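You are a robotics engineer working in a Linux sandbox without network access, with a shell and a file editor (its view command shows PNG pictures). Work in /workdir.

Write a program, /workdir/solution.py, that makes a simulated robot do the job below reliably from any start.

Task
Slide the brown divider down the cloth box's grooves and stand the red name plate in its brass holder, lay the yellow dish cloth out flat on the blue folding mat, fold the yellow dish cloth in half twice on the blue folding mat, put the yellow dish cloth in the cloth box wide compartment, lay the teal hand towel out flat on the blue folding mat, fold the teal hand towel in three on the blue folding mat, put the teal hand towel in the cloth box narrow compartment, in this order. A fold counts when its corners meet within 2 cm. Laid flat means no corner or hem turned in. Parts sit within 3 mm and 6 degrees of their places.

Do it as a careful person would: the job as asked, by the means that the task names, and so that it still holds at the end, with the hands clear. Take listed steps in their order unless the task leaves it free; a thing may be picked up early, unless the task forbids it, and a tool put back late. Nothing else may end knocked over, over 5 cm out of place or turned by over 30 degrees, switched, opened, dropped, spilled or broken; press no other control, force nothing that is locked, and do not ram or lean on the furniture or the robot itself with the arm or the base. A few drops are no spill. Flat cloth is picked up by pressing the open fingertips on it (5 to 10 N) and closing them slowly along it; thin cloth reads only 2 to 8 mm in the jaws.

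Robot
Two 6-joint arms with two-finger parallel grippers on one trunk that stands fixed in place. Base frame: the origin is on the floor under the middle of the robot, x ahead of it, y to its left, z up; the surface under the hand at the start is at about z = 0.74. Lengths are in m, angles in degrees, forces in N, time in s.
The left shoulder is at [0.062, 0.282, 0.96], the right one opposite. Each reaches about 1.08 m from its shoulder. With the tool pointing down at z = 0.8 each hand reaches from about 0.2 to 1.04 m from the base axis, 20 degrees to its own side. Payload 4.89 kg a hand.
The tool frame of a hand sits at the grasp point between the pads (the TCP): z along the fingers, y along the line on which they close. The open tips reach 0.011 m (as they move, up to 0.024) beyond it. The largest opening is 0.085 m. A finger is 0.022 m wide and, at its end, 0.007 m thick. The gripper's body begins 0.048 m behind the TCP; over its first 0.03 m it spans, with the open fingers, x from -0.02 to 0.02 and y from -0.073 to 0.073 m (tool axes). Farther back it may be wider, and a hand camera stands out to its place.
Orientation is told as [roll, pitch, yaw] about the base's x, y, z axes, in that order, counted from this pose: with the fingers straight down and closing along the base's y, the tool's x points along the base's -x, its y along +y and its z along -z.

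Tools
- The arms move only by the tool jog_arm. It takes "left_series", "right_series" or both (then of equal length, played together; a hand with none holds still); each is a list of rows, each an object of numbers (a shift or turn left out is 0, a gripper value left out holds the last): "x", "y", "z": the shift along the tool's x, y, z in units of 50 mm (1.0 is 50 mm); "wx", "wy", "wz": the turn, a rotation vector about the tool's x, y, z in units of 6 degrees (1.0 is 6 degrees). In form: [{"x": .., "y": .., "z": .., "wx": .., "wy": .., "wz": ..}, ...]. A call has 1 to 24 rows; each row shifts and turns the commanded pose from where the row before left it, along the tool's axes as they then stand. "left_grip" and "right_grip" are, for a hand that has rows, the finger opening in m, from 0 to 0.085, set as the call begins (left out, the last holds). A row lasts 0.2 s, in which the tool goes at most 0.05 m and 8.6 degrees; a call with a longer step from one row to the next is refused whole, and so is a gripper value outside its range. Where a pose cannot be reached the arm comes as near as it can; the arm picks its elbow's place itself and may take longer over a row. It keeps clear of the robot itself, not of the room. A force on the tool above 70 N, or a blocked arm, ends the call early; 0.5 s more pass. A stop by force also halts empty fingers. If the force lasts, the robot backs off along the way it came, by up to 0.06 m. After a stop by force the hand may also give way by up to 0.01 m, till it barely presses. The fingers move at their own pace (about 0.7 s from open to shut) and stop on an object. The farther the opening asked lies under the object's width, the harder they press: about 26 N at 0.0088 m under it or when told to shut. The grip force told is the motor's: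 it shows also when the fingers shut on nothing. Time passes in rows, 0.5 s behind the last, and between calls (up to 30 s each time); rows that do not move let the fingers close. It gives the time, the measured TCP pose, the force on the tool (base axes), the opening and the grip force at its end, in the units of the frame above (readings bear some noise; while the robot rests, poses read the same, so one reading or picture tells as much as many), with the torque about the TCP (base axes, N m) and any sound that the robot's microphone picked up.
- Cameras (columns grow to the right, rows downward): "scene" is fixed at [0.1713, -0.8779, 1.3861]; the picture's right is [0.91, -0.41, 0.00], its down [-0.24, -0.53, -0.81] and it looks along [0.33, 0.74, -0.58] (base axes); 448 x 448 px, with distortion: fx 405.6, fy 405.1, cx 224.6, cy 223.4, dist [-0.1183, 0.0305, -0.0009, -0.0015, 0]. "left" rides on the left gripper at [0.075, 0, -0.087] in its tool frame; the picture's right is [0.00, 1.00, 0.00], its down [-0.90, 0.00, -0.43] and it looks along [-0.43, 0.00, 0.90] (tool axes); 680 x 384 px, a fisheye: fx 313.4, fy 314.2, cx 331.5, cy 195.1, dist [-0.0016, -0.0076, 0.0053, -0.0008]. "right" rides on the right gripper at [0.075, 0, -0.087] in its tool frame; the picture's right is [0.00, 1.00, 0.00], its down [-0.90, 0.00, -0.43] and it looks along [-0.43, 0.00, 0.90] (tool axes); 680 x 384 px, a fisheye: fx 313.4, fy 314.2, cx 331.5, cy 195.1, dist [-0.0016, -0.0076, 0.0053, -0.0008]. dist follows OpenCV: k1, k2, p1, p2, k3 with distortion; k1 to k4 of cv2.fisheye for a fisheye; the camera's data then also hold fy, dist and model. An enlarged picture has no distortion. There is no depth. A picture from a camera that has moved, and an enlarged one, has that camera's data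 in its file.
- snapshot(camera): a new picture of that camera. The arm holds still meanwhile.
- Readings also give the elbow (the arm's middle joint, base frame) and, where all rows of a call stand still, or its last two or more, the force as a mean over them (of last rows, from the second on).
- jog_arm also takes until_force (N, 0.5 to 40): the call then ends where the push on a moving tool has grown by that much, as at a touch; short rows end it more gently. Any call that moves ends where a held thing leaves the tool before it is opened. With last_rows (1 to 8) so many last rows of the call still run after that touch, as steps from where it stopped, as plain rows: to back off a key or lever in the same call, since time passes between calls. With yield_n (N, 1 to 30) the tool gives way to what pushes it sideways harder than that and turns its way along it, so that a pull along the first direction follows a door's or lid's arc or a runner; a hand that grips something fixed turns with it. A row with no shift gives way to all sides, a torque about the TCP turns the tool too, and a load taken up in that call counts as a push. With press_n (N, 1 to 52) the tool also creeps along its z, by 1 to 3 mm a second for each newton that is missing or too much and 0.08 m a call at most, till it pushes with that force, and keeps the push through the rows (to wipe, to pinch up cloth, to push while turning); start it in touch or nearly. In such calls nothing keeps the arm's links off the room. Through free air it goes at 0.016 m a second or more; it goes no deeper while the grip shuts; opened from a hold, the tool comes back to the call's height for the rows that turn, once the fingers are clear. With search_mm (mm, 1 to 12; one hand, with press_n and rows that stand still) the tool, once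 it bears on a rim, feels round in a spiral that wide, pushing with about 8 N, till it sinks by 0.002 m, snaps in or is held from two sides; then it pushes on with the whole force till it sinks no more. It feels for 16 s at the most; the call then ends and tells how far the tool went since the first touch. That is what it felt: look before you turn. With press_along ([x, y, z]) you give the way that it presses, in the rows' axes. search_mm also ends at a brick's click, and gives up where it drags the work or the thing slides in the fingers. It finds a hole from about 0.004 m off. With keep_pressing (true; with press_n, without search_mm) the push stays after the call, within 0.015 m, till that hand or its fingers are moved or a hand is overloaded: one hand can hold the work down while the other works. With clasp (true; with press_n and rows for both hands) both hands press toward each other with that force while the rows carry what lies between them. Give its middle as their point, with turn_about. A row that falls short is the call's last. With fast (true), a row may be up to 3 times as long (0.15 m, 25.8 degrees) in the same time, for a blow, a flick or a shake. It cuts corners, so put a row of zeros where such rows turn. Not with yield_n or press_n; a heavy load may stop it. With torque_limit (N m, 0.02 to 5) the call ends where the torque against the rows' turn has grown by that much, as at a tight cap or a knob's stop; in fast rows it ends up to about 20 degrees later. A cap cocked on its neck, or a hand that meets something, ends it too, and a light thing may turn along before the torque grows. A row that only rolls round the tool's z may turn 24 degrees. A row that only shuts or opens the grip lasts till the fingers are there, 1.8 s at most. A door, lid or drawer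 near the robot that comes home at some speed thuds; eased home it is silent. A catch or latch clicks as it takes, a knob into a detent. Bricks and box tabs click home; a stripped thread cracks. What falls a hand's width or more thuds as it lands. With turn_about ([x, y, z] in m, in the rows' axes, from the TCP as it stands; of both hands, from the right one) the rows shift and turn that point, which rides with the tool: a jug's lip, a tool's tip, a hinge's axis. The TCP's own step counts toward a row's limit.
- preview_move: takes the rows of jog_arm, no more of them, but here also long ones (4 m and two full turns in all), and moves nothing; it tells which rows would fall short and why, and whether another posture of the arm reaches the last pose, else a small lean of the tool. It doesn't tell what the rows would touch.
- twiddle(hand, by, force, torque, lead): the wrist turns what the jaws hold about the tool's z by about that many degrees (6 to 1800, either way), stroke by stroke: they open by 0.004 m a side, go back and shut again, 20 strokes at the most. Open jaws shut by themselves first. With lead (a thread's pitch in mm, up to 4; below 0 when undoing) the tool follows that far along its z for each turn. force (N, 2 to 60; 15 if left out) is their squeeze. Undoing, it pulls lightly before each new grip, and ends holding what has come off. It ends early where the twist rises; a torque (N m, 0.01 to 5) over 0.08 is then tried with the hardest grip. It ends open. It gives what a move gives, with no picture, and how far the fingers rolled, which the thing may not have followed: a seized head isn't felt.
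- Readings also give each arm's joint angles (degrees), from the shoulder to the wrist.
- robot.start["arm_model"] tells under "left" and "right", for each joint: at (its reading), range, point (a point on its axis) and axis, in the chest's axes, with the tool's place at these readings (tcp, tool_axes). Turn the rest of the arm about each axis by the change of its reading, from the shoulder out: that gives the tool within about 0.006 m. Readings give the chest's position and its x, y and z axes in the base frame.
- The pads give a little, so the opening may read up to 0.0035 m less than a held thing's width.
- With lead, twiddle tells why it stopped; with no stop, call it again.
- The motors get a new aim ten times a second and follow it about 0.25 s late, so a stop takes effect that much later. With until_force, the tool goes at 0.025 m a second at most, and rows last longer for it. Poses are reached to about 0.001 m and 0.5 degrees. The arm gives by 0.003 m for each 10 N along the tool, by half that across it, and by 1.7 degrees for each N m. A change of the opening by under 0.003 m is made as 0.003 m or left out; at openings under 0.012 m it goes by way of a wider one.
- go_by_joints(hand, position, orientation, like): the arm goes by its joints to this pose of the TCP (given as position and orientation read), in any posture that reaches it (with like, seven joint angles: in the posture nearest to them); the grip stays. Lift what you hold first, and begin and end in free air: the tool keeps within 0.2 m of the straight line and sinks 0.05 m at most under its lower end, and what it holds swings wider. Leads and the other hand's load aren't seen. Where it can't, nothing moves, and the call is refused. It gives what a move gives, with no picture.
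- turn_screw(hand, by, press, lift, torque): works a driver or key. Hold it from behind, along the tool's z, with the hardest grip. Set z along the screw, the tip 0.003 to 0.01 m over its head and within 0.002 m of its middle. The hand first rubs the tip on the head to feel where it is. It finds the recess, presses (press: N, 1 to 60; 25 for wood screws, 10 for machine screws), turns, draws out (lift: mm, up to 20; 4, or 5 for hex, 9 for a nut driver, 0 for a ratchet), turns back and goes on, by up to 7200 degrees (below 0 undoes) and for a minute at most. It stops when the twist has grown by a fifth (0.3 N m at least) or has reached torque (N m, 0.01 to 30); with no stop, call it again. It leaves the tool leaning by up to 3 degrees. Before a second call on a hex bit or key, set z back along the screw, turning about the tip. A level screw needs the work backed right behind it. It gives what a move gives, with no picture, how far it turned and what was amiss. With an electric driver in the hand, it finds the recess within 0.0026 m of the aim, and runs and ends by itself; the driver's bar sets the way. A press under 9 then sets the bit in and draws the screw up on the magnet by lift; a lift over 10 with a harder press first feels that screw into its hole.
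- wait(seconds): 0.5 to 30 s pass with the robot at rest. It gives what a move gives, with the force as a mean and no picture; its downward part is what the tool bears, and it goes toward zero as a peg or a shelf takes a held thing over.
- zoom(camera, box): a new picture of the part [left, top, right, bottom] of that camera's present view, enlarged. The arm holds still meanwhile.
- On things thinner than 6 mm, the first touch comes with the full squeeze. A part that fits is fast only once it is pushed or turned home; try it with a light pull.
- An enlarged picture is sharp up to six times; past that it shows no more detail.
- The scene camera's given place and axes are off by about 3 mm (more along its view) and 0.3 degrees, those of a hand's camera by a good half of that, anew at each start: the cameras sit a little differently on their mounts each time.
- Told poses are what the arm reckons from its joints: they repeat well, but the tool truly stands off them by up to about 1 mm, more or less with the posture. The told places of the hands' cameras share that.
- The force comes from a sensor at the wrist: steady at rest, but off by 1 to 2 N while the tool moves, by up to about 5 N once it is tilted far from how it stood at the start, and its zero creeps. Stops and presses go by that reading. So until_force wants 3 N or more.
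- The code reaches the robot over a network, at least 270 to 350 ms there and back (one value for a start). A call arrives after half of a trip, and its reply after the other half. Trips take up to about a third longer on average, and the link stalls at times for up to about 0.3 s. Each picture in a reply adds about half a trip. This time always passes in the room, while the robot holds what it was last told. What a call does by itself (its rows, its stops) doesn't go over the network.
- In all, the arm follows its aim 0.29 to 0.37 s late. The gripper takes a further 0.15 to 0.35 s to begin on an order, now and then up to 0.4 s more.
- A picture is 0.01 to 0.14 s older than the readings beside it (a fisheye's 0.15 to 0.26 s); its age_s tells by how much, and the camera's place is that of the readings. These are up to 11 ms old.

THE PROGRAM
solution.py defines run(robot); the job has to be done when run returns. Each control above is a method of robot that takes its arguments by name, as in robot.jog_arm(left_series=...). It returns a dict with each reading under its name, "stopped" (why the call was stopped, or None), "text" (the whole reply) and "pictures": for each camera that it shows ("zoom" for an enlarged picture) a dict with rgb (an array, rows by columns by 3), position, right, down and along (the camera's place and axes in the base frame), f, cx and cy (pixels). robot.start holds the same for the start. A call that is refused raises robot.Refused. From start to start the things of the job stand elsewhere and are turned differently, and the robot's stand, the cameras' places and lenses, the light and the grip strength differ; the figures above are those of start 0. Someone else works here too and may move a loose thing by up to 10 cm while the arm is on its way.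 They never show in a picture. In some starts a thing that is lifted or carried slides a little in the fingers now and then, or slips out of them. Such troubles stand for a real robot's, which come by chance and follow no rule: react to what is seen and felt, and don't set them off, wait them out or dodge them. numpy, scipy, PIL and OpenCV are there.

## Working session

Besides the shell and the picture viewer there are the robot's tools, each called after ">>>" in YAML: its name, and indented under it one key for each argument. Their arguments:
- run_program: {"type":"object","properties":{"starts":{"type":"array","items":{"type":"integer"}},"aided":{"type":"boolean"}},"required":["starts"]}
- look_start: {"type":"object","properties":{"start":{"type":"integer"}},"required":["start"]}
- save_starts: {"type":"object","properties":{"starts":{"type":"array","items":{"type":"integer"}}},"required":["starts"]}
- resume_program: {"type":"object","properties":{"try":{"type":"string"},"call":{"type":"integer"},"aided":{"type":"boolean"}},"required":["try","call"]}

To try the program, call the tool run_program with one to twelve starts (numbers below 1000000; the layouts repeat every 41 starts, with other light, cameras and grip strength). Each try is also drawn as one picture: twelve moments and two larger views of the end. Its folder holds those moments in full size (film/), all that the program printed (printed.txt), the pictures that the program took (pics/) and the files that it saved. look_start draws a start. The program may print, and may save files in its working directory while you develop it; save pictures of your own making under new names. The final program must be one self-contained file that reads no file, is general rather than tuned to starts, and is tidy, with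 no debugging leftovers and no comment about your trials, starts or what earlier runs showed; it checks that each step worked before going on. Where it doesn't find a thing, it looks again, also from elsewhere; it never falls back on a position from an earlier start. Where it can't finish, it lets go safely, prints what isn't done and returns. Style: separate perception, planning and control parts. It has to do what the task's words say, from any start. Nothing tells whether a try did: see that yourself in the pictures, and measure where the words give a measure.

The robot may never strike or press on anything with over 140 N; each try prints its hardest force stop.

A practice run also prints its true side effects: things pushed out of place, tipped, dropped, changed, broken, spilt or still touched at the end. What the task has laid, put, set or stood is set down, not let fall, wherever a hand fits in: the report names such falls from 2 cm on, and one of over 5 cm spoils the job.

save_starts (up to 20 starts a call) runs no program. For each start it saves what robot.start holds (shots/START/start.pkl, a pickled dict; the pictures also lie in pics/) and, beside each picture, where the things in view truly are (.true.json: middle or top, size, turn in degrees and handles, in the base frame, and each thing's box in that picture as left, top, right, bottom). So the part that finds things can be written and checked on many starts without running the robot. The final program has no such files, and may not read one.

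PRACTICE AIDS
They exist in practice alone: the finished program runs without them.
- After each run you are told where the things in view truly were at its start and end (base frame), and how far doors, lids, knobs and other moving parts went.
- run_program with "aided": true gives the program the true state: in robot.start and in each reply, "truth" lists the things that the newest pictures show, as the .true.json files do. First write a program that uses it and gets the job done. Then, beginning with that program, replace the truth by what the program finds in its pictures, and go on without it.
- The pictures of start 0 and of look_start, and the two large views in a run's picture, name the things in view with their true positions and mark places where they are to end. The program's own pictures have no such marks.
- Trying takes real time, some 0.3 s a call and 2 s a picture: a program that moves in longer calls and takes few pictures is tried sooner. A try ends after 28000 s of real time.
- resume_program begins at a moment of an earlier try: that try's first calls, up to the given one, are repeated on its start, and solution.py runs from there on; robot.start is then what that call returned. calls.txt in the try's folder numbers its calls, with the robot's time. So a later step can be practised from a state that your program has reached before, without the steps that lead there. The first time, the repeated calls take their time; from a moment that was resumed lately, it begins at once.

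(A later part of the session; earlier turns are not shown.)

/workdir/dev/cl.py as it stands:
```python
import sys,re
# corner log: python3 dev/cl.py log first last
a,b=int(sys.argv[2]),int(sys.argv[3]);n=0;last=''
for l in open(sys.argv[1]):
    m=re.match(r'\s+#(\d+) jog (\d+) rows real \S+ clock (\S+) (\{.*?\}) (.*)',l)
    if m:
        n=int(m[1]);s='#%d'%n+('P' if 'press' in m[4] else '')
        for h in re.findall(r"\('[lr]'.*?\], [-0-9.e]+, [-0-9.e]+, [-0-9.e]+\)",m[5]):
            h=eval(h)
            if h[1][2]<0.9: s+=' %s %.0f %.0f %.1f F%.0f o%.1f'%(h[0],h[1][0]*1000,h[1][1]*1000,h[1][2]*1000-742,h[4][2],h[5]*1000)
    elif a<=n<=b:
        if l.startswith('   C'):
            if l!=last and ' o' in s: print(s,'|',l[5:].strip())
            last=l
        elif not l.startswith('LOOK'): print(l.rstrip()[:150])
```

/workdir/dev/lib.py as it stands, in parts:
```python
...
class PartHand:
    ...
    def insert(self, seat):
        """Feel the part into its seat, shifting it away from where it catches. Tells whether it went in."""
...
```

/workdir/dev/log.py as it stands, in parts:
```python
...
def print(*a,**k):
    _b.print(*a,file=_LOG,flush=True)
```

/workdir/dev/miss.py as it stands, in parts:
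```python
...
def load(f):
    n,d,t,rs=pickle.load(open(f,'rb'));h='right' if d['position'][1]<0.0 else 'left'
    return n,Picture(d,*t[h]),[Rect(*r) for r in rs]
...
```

View /tmp/m.png

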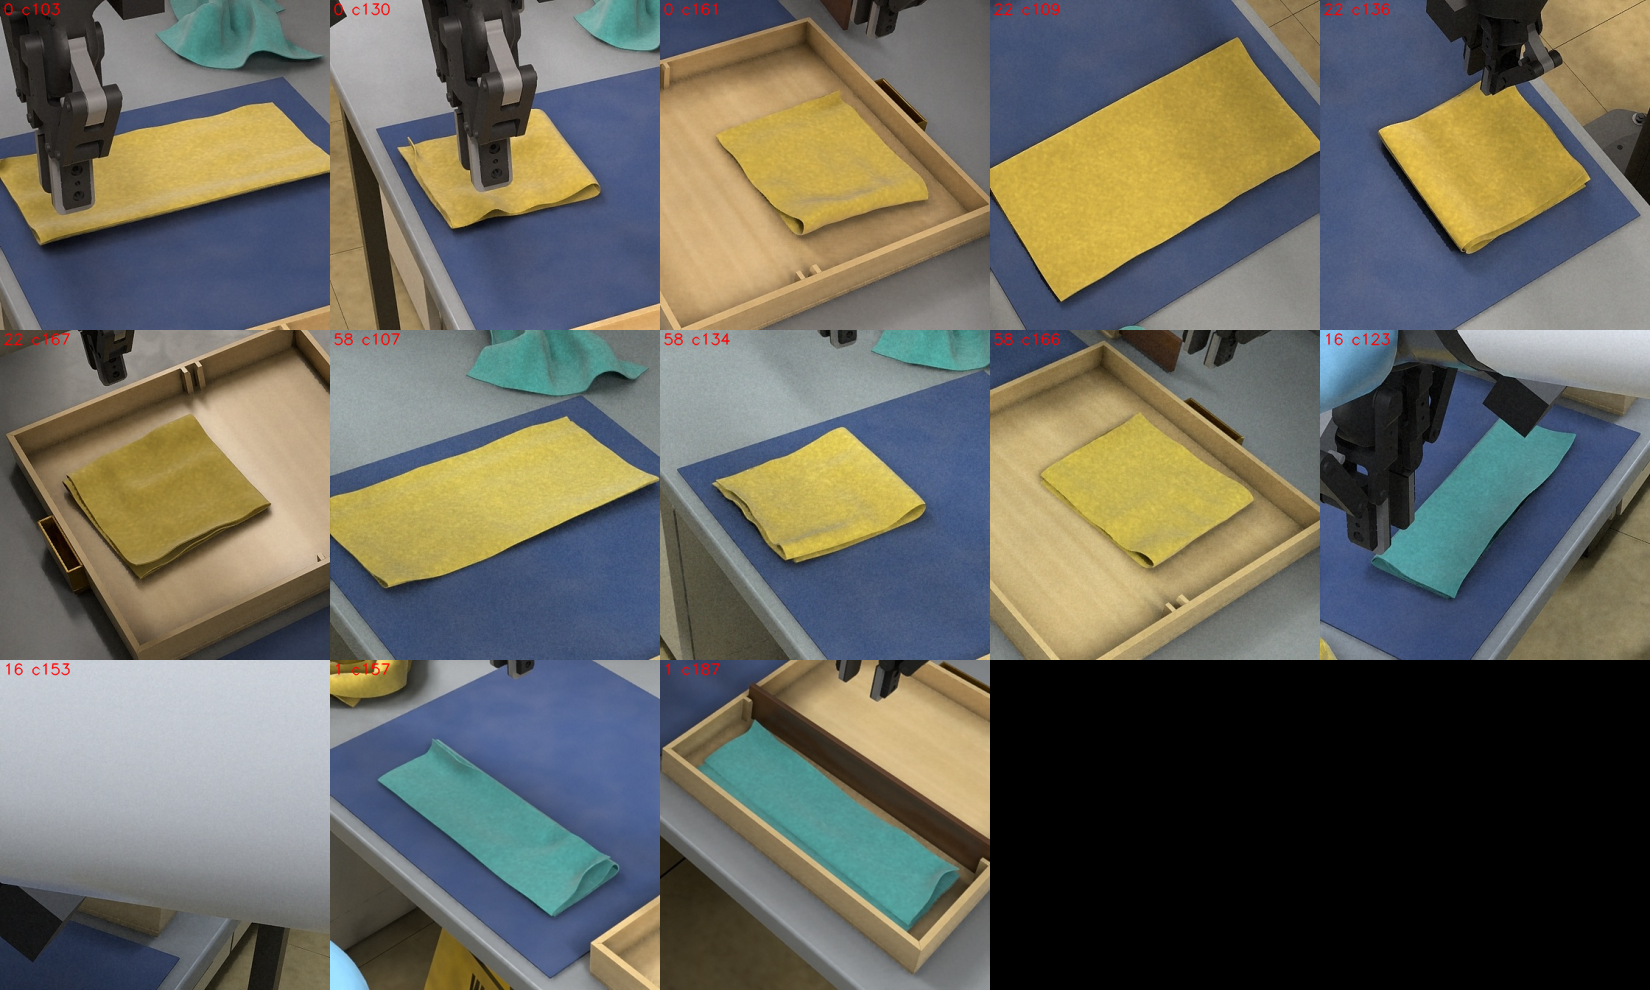

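```bash
cd /workdir && python3 dev/cl.py runs/072_start0/log.txt 76 152 | cut -c1-150; python3 dev/cl.py runs/072_start22/log.txt 110 158 | cut -c1-150;  python3 dev/cl.py runs/072_start16/log.txt 130 145 | cut -c1-150
```

```text
#76 l 633 -172 7.2 F1 o43.7 r 408 -170 6.2 F1 o44.0 | 660,-186,1 661,101,1 373,102,2 379,-173,1
#80P l 634 -162 0.8 F6 o28.1 r 407 -163 0.3 F6 o26.3 | 657,-182,7 661,101,1 373,102,1 378,-165,2
#81P l 634 -160 1.3 F6 o20.0 r 407 -160 1.1 F7 o20.7 | 655,-178,6 661,101,1 373,102,1 377,-161,4
#82P l 634 -155 1.5 F6 o12.6 r 407 -154 1.3 F2 o10.7 | 654,-171,1 661,101,1 373,102,1 374,-157,2
#83 l 633 -154 1.7 F4 o4.4 r 407 -154 1.8 F2 o3.0 | 654,-166,2 661,101,1 373,102,2 374,-155,4
NOTE l4.4/r3.0
#84 l 632 -75 66.9 F0 o2.2 r 407 -74 67.5 F0 o3.0 | 655,-85,67 661,101,1 373,102,1 374,-76,70
#85 l 634 67 5.9 F0 o2.2 r 407 68 6.2 F0 o3.0 | 657,57,6 661,101,1 373,102,1 374,65,9
#86 l 634 67 5.8 F0 o30.3 r 407 67 6.0 F0 o30.0 | 657,85,19 661,101,1 373,102,1 379,67,16
#87 l 634 82 4.9 F0 o46.2 r 407 82 5.4 F0 o45.9 | 658,88,17 661,101,1 373,102,1 378,74,13
#90 l 634 81 4.9 F0 o1.9 r 407 82 5.4 F0 o1.5 | 659,81,18 661,101,1 373,102,1 378,74,13
NOTE l1.9/r1.5
#91 l 634 91 16.5 F-2 o1.9 r 407 92 15.8 F2 o1.5 | 659,96,28 661,101,1 373,102,1 378,87,25
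#92 l 634 91 16.3 F-2 o15.9 r 407 92 15.5 F2 o15.5 | 658,101,19 661,101,1 373,102,1 377,90,17
#93 l 634 109 28.3 F-2 o15.9 r 407 110 28.3 F1 o15.5 | 659,106,3 661,101,1 373,102,1 378,96,15
NOTE FLIP
#105P l 648 77 0.3 F6 o44.0 r 651 -22 0.2 F0 o43.7 | 659,106,1 661,101,1 373,102,1 378,96,15
#107P l 646 78 1.6 F5 o36.3 r 647 -22 0.8 F6 o36.6 | 662,105,6 661,101,1 373,102,1 379,95,15
#108P l 640 78 2.0 F5 o28.9 r 643 -22 2.0 F6 o29.6 | 655,105,4 653,102,1 373,102,1 379,95,15
#109P l 634 78 2.4 F8 o21.1 r 636 -22 2.2 F5 o20.7 | 645,105,11 641,99,3 373,102,1 381,97,15
#110P l 632 78 2.6 F6 o11.5 r 633 -22 2.4 F5 o13.7 | 639,106,9 636,98,2 373,102,1 381,97,15
#111 l 631 78 3.0 F6 o5.9 r 631 -22 2.4 F5 o10.4 | 638,105,9 633,98,2 373,102,1 381,97,15
NOTE l5.9/r10.4
#112 l 548 78 70.5 F-0 o4.1 r 551 -22 73.9 F1 o10.4 | 554,105,77 548,98,70 373,102,1 381,97,15
#113 l 403 76 11.0 F6 o4.1 r 404 -21 16.8 F0 o10.4 | 409,103,18 403,97,11 373,102,1 381,97,15
#114 l 402 76 12.0 F-1 o30.0 r 404 -21 16.6 F0 o30.3 | 399,102,28 412,97,18 373,102,1 381,97,14
#115 l 388 76 7.6 F0 o45.9 r 390 -22 15.7 F0 o46.2 | 377,98,31 410,93,19 373,102,1 380,97,14
#116 l 388 76 7.6 F0 o30.0 r 390 -22 15.7 F0 o29.6 | 378,98,29 400,92,17 373,102,1 379,98,13
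#117 l 388 76 7.8 F0 o13.7 r 390 -22 15.7 F0 o12.6 | 381,99,28 394,92,14 373,102,1 381,100,12
#118 l 389 76 9.9 F4 o4.1 r 390 -22 15.7 F1 o2.2 | 388,98,30 390,92,14 373,102,1 381,99,12
NOTE l4.1/r2.2
#119 l 378 76 16.9 F1 o3.7 r 382 -21 26.2 F1 o2.2 | 368,99,35 376,93,22 373,102,1 376,100,12
#120 l 378 77 16.6 F1 o15.5 r 381 -21 26.0 F1 o16.3 | 362,99,30 381,95,23 373,102,1 378,99,13
#121 l 360 76 28.8 F0 o15.5 r 364 -22 38.0 F0 o16.3 | 353,102,7 364,98,19 373,102,1 375,105,4
NOTE STOW
#136P r 504 33 4.1 F0 o44.4 | 353,102,7 364,98,18 373,102,1 375,105,4
#138P r 489 32 -0.5 F3 o44.8 | 352,101,1 358,98,14 373,102,1 375,105,5
#140P r 481 33 1.5 F7 o28.9 | 352,101,1 357,98,14 373,102,1 375,105,5
#141P r 476 33 1.8 F6 o20.0 | 352,101,1 358,98,14 373,102,1 375,105,5
#142P r 472 32 2.5 F5 o14.8 | 352,101,1 357,98,14 373,102,1 375,105,5
NOTE r7.8
#144 r 470 32 26.2 F0 o4.1 | 352,101,1 358,98,14 375,102,1 376,105,4
#145 r 589 -340 48.5 F0 o3.7 | 648,-239,37 647,-252,35 656,-250,5 655,-249,12
#146 r 588 -457 14.0 F3 o3.7 | 654,-324,8 653,-334,21 660,-353,5 659,-354,12
#147 r 588 -457 13.7 F0 o15.5 | 654,-324,7 654,-333,20 660,-353,5 659,-353,11
#148 r 588 -476 24.4 F0 o15.5 | 654,-324,7 653,-335,22 660,-353,5 659,-353,11
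#110 l 650 36 8.1 F0 o43.6 | 372,108,6 658,106,5 657,103,1 371,101,3
#114P l 641 37 0.5 F6 o28.4 | 372,108,6 658,105,5 657,102,1 371,101,3
#115P l 635 38 1.4 F8 o16.4 | 372,108,6 657,102,13 657,100,1 371,101,3
#116P l 632 38 1.4 F7 o10.8 | 372,108,6 656,99,19 656,98,1 371,101,3
#117 l 632 38 1.4 F8 o4.8 | 372,108,6 655,98,20 656,96,1 371,101,3
NOTE l4.8
#118 l 548 38 70.4 F0 o4.8 | 372,108,6 585,88,76 585,77,63 371,101,3
#119 l 403 37 9.1 F2 o4.8 | 371,107,6 425,95,33 436,83,7 371,101,3
#120 l 403 37 8.5 F1 o30.0 | 371,107,4 372,102,18 391,98,32 371,101,2
#121 l 389 37 7.5 F1 o46.0 | 371,107,3 370,104,8 379,99,21 371,101,1
#123 l 389 37 7.5 F1 o12.8 | 371,107,4 370,103,9 380,99,22 371,101,2
#124 l 389 37 7.5 F1 o2.4 | 371,107,4 370,102,9 381,99,21 371,101,2
NOTE l2.4
#125 l 379 38 18.7 F-1 o2.4 | 371,107,2 365,103,9 375,102,28 371,101,1
#126 l 379 37 18.7 F-1 o16.4 | 371,107,2 364,104,6 371,100,19 371,101,1
#127 l 361 38 30.6 F-2 o16.4 | 371,107,2 364,104,6 370,100,18 371,101,1
NOTE STOW
#142P r 510 35 0.7 F1 o44.8 | 371,107,2 365,104,6 370,100,18 371,101,1
#144P r 496 36 -1.0 F2 o44.8 | 370,106,2 363,105,6 368,101,17 371,101,1
#147P r 483 36 1.6 F6 o20.8 | 370,106,2 363,104,6 368,100,17 371,101,1
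#148P r 478 36 2.1 F6 o12.0 | 369,106,2 362,105,5 366,101,16 371,101,1
#149 r 478 37 3.1 F8 o5.6 | 369,106,2 361,105,5 366,101,16 371,101,1
NOTE r5.6
#150 r 477 35 26.4 F-0 o4.4 | 368,105,2 360,104,5 364,100,16 371,101,1
#151 r 588 -322 53.2 F-0 o4.0 | 646,-209,10 645,-203,14 643,-198,30 643,-213,9
#152 r 587 -457 13.4 F-0 o4.0 | 643,-325,7 643,-323,10 642,-330,21 641,-328,5
#153 r 586 -457 13.1 F0 o16.0 | 643,-324,7 643,-323,10 642,-329,21 641,-328,5
#130P l 510 47 0.9 F6 o34.3 r 514 -125 0.3 F5 o34.8 | 508,82,16 442,82,1 446,-166,1 515,-157,15
#131P l 508 46 1.4 F6 o29.5 r 512 -124 1.0 F5 o28.8 | 508,81,18 442,82,1 446,-166,1 515,-156,17
#132P l 505 46 2.2 F1 o23.6 r 509 -123 1.7 F2 o23.2 | 507,81,18 442,82,1 446,-166,2 518,-152,19
#133P l 502 46 2.1 F4 o17.3 r 506 -123 1.8 F3 o16.1 | 504,81,18 442,82,1 446,-166,2 516,-153,19
#134P l 500 46 2.4 F4 o12.0 r 503 -123 2.0 F5 o12.7 | 496,80,21 441,82,1 443,-165,2 512,-152,21
#135 l 500 46 2.3 F6 o3.6 r 503 -123 2.6 F6 o3.2 | 501,81,20 436,80,2 437,-165,3 506,-152,28
NOTE l3.6/r3.2
#136 l 468 45 123.1 F-1 o3.2 r 471 -126 122.3 F-1 o2.9 | 463,80,141 451,79,48 467,-168,48 470,-154,148
#137 l 474 -294 51.7 F-0 o3.2 r 475 -464 54.0 F0 o2.9 | 473,-259,69 404,-262,41 419,-510,40 473,-493,80
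#138 l 512 -294 14.1 F0 o3.2 r 514 -465 14.8 F2 o2.9 | 513,-259,32 439,-262,12 449,-510,8 513,-494,41
#139 l 512 -294 14.1 F0 o16.1 r 514 -465 13.8 F0 o15.6 | 519,-259,28 439,-262,12 449,-510,8 521,-497,38
#140 l 506 -296 43.9 F-0 o26.0 r 507 -465 44.4 F-1 o25.6 | 528,-258,15 439,-262,12 449,-510,8 537,-500,17
```

```bash
cd /workdir && cat src/10_camera.py | sed -n 1,134p; cat > dev/fds.py <<'EOF'
# dataset of folded looks
import sys,glob,pickle,os;sys.path.insert(0,'/workdir/dev')
from looks import *
def folded(pat):
    out=[]
    for f in sorted(glob.glob(pat)):
        r=pickle.load(open(f,'rb'));t=r.get('truth')
        if not t or 'pics' not in r or 'box' not in r: continue
        c=np.array(t['own_corners']);d=np.linalg.norm(c[:,None]-c[None],axis=2)
        if r['cloth'][0]=='y':
            if d.max()<0.07 and t['lies_open']>0.2: out.append(('Q',f,c))
            elif min(max(d[0,1],d[2,3]),max(d[0,3],d[1,2]))<0.05 and t['lies_open']>0.44 and d.max()>0.25: out.append(('H',f,c))
        elif 0.28<t['lies_open']<0.45 and sorted(d[0])[1]<0.125 and sorted(d[0])[2]>0.21 and sorted(d[2])[1]<0.125 and sorted(d[2])[2]>0.21: out.append(('T',f,c))
    return out
if __name__=='__main__':
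    D=folded('/workdir/runs/0[4-9]*/look*.pkl');pickle.dump(D,open('/tmp/fds.pkl','wb'))
    from collections import Counter;print(Counter((k,f.split('/')[3][:3]) for k,f,c in D))
EOF
python3 dev/fds.py
```

```text
# =============================================================================
# Perception: cameras and colours
# =============================================================================

MAT_CHROMA = np.array([-0.18, 0.35])  # log(R/G), log(B/G) under neutral light


def camera_place(data, mount):
    """A camera's position and axes, set right by how it sits on its mount (mm and tenths of a degree)."""
    axes = np.array([data["right"], data["down"], data["along"]], float)
    return data["position"] + mount[:3] @ axes / 1000.0, rotation(np.divide(mount[3:], 10.0)) @ axes


class Picture:
    """A hand camera's picture, with the camera's colour cast and mounting error taken off."""

    def __init__(self, data, cast=(0.0, 0.0), mount=(0.0,) * 6):
        self.data = data
        self.position, self.axes = camera_place(data, mount)
        self.focal = np.array([data["f"], data.get("fy", data["f"])])
        self.middle = np.array([data["cx"], data["cy"]])
        self.fisheye = data.get("model") == "fisheye"
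        gain = np.exp([-cast[0], 0.0, -cast[1]])
        self.rgb = ((np.asarray(data["rgb"]) + 2.0) * gain).astype(np.float32)

    def project(self, points):
        seen = (np.asarray(points, float) - self.position) @ self.axes.T
        if self.fisheye:
            radius = np.hypot(seen[..., 0], seen[..., 1]) + 1e-12
            angle = np.arctan2(radius, seen[..., 2])
            scale = angle * np.polyval([*self.data["dist"][::-1], 1.0], angle ** 2) / radius
        else:
            scale = 1.0 / np.maximum(seen[..., 2], 1e-6)
        return self.middle + self.focal * seen[..., :2] * scale[..., None]

    def rays(self, pixels):
        """The lines of sight through pixels of an enlarged picture."""
        return at_height((pixels - self.middle) / self.focal, 1.0) @ self.axes

    def sample(self, points):
        """The colours at a 2-D array of points; zero where the picture does not show them."""
        pixels = self.project(points).astype(np.float32)
        return cv2.remap(self.rgb, pixels[..., 0], pixels[..., 1], cv2.INTER_LINEAR)


class Raster:
    """A metric grid on a level plane: rows along x, columns along y."""

    def __init__(self, points, step, margin=0.0):
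        points = np.asarray(points, float)[:, :2]
        self.origin, self.step = points.min(axis=0) - margin, step
        self.shape = tuple(np.ceil((np.ptp(points, axis=0) + 2 * margin) / step).astype(int))
        self.xy = self.origin + step * np.stack(np.indices(self.shape), axis=-1)

    def view(self, picture, z):
        return picture.sample(at_height(self.xy, z))

    def read(self, image, xy):
        cells = (np.asarray(xy, float) - self.origin) / self.step
        return ndimage.map_coordinates(np.float32(image), np.moveaxis(cells, -1, 0), order=1, mode="nearest")

    def disc(self, diameter):
        width = 2 * int(round(diameter / self.step / 2)) + 1
        return cv2.getStructuringElement(cv2.MORPH_ELLIPSE, (width, width))

    def blob(self, mask, thinnest, least_area):
        """The largest patch of the mask that is nowhere too thin, holes filled; or None."""
        mask = cv2.morphologyEx(np.uint8(mask), cv2.MORPH_OPEN, self.disc(thinnest))
        count, labels, stats, _ = cv2.connectedComponentsWithStats(mask)
        areas = stats[1:, cv2.CC_STAT_AREA] * self.step ** 2
        if count < 2 or areas.max() < least_area:
            return None
        return ndimage.binary_fill_holes(labels == 1 + areas.argmax())

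    def outline(self, mask, spacing=0.001):
        """The mask's border, counter-clockwise in even steps."""
        borders, _ = cv2.findContours(np.uint8(mask), cv2.RETR_EXTERNAL, cv2.CHAIN_APPROX_NONE)
        ring = self.origin + self.step * max(borders, key=len)[:, 0, ::-1]
        if cv2.contourArea(np.float32(ring), oriented=True) < 0:
            ring = ring[::-1]
        ring = ndimage.gaussian_filter1d(ring, 1.0, axis=0, mode="wrap")
        ring = np.vstack([ring, ring[:1]])
        run = np.r_[0.0, np.cumsum(np.linalg.norm(np.diff(ring, axis=0), axis=1))]
        marks = np.arange(0.0, run[-1], spacing)
        return np.column_stack([np.interp(marks, run, ring[:, k]) for k in (0, 1)])


def chroma(rgb, blur=1.0):
    """log(R/G) and log(B/G): colour without brightness."""
    logs = np.log((cv2.GaussianBlur(rgb, (0, 0), blur) if blur else rgb) + 0.5)
    return logs[..., 0] - logs[..., 1], logs[..., 2] - logs[..., 1]


def is_blue(red, blue):
    return (blue > 0.18) & (red < -0.03) & (red > -0.45)


def is_wood(red, blue):
    return (blue < -0.13) & (red > 0.04)


def redness(red, blue):
    """Zero for the table, the mat and the pale wood, in light or shade."""
    return red + 0.48 * blue


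def is_brown(red, blue):
    return (redness(red, blue) > 0.075) & (redness(red, blue) < 0.3) & (blue < 0.12)


def is_red(red, blue):
    return redness(red, blue) > 0.38


def is_yellow(red, blue):
    return (blue < -0.42) & (red < 0.1 - 0.25 * blue)


def is_yellowish(red, blue):
    return (blue < -0.22) & (red < 0.15 - 0.25 * blue)


def is_deep_yellow(red, blue):
    return (blue < -0.58) & (red < 0.1 - 0.25 * blue)


def is_teal(red, blue):
    return (red < -0.35) & (blue < 0.1)


def is_tealish(red, blue):
    return (red < -0.2 - 0.5 * np.maximum(blue, 0.0)) & (blue < 0.14)

Counter({('Q', '063'): 19, ('H', '063'): 17, ('Q', '068'): 12, ('T', '063'): 11, ('H', '068'): 6, ('Q', '072'): 6, ('T', '072'): 4, ('T', '068'): 3, ('H', '072'): 3, ('Q', '061'): 2, ('Q', '062'): 2, ('Q', '070'): 2, ('H', '061'): 1, ('H', '062'): 1, ('H', '065'): 1, ('H', '066'): 1, ('Q', '066'): 1, ('T', '069'): 1, ('H', '070'): 1})
```

```bash
cd /workdir; wc -l src/*; cat dev/build.sh; cat dev/b.sh; cat dev/var1.py
```

```text
   190 src/00_head.py
   134 src/10_camera.py
    57 src/11_edges.py
    53 src/12_mat.py
   183 src/13_parts.py
   234 src/16_cloth.py
   227 src/20_plan_arm.py
   116 src/22_plan_parts.py
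   316 src/26_plan_cloth.py
   142 src/30_control.py
    78 src/31_part_hands.py
   127 src/32_cloth_hands.py
    90 src/40_bench.py
    88 src/41_job_parts.py
   183 src/42_job_cloth.py
    25 src/50_run.py
  2243 total
#!/bin/bash
# usage: build.sh [dev tails...]  -> solution.py ; also dev/lib.py
cd /workdir
cat src/*.py > dev/lib.py
if [ $# -eq 0 ]; then cp dev/lib.py solution.py; else cat dev/lib.py dev/log.py "$@" > solution.py; fi
python3 -m py_compile solution.py && echo built; date
#!/bin/bash
cd /workdir; dev/build.sh dev/hook.py dev/rec.py dev/common.py "$@"
_flp=flipping
def flipping(cloth,shape,side,layers,insets,**k):
    m=MODE[0]
    if layers==1 and 't' in m: return _flp(cloth,shape,side,1,(.016,.016),tread=True)
    if layers==2 and '1' in m: return _flp(cloth,shape,side,2,(.075,.03),**k)[:1]
    return _flp(cloth,shape,side,layers,insets,**k)
```

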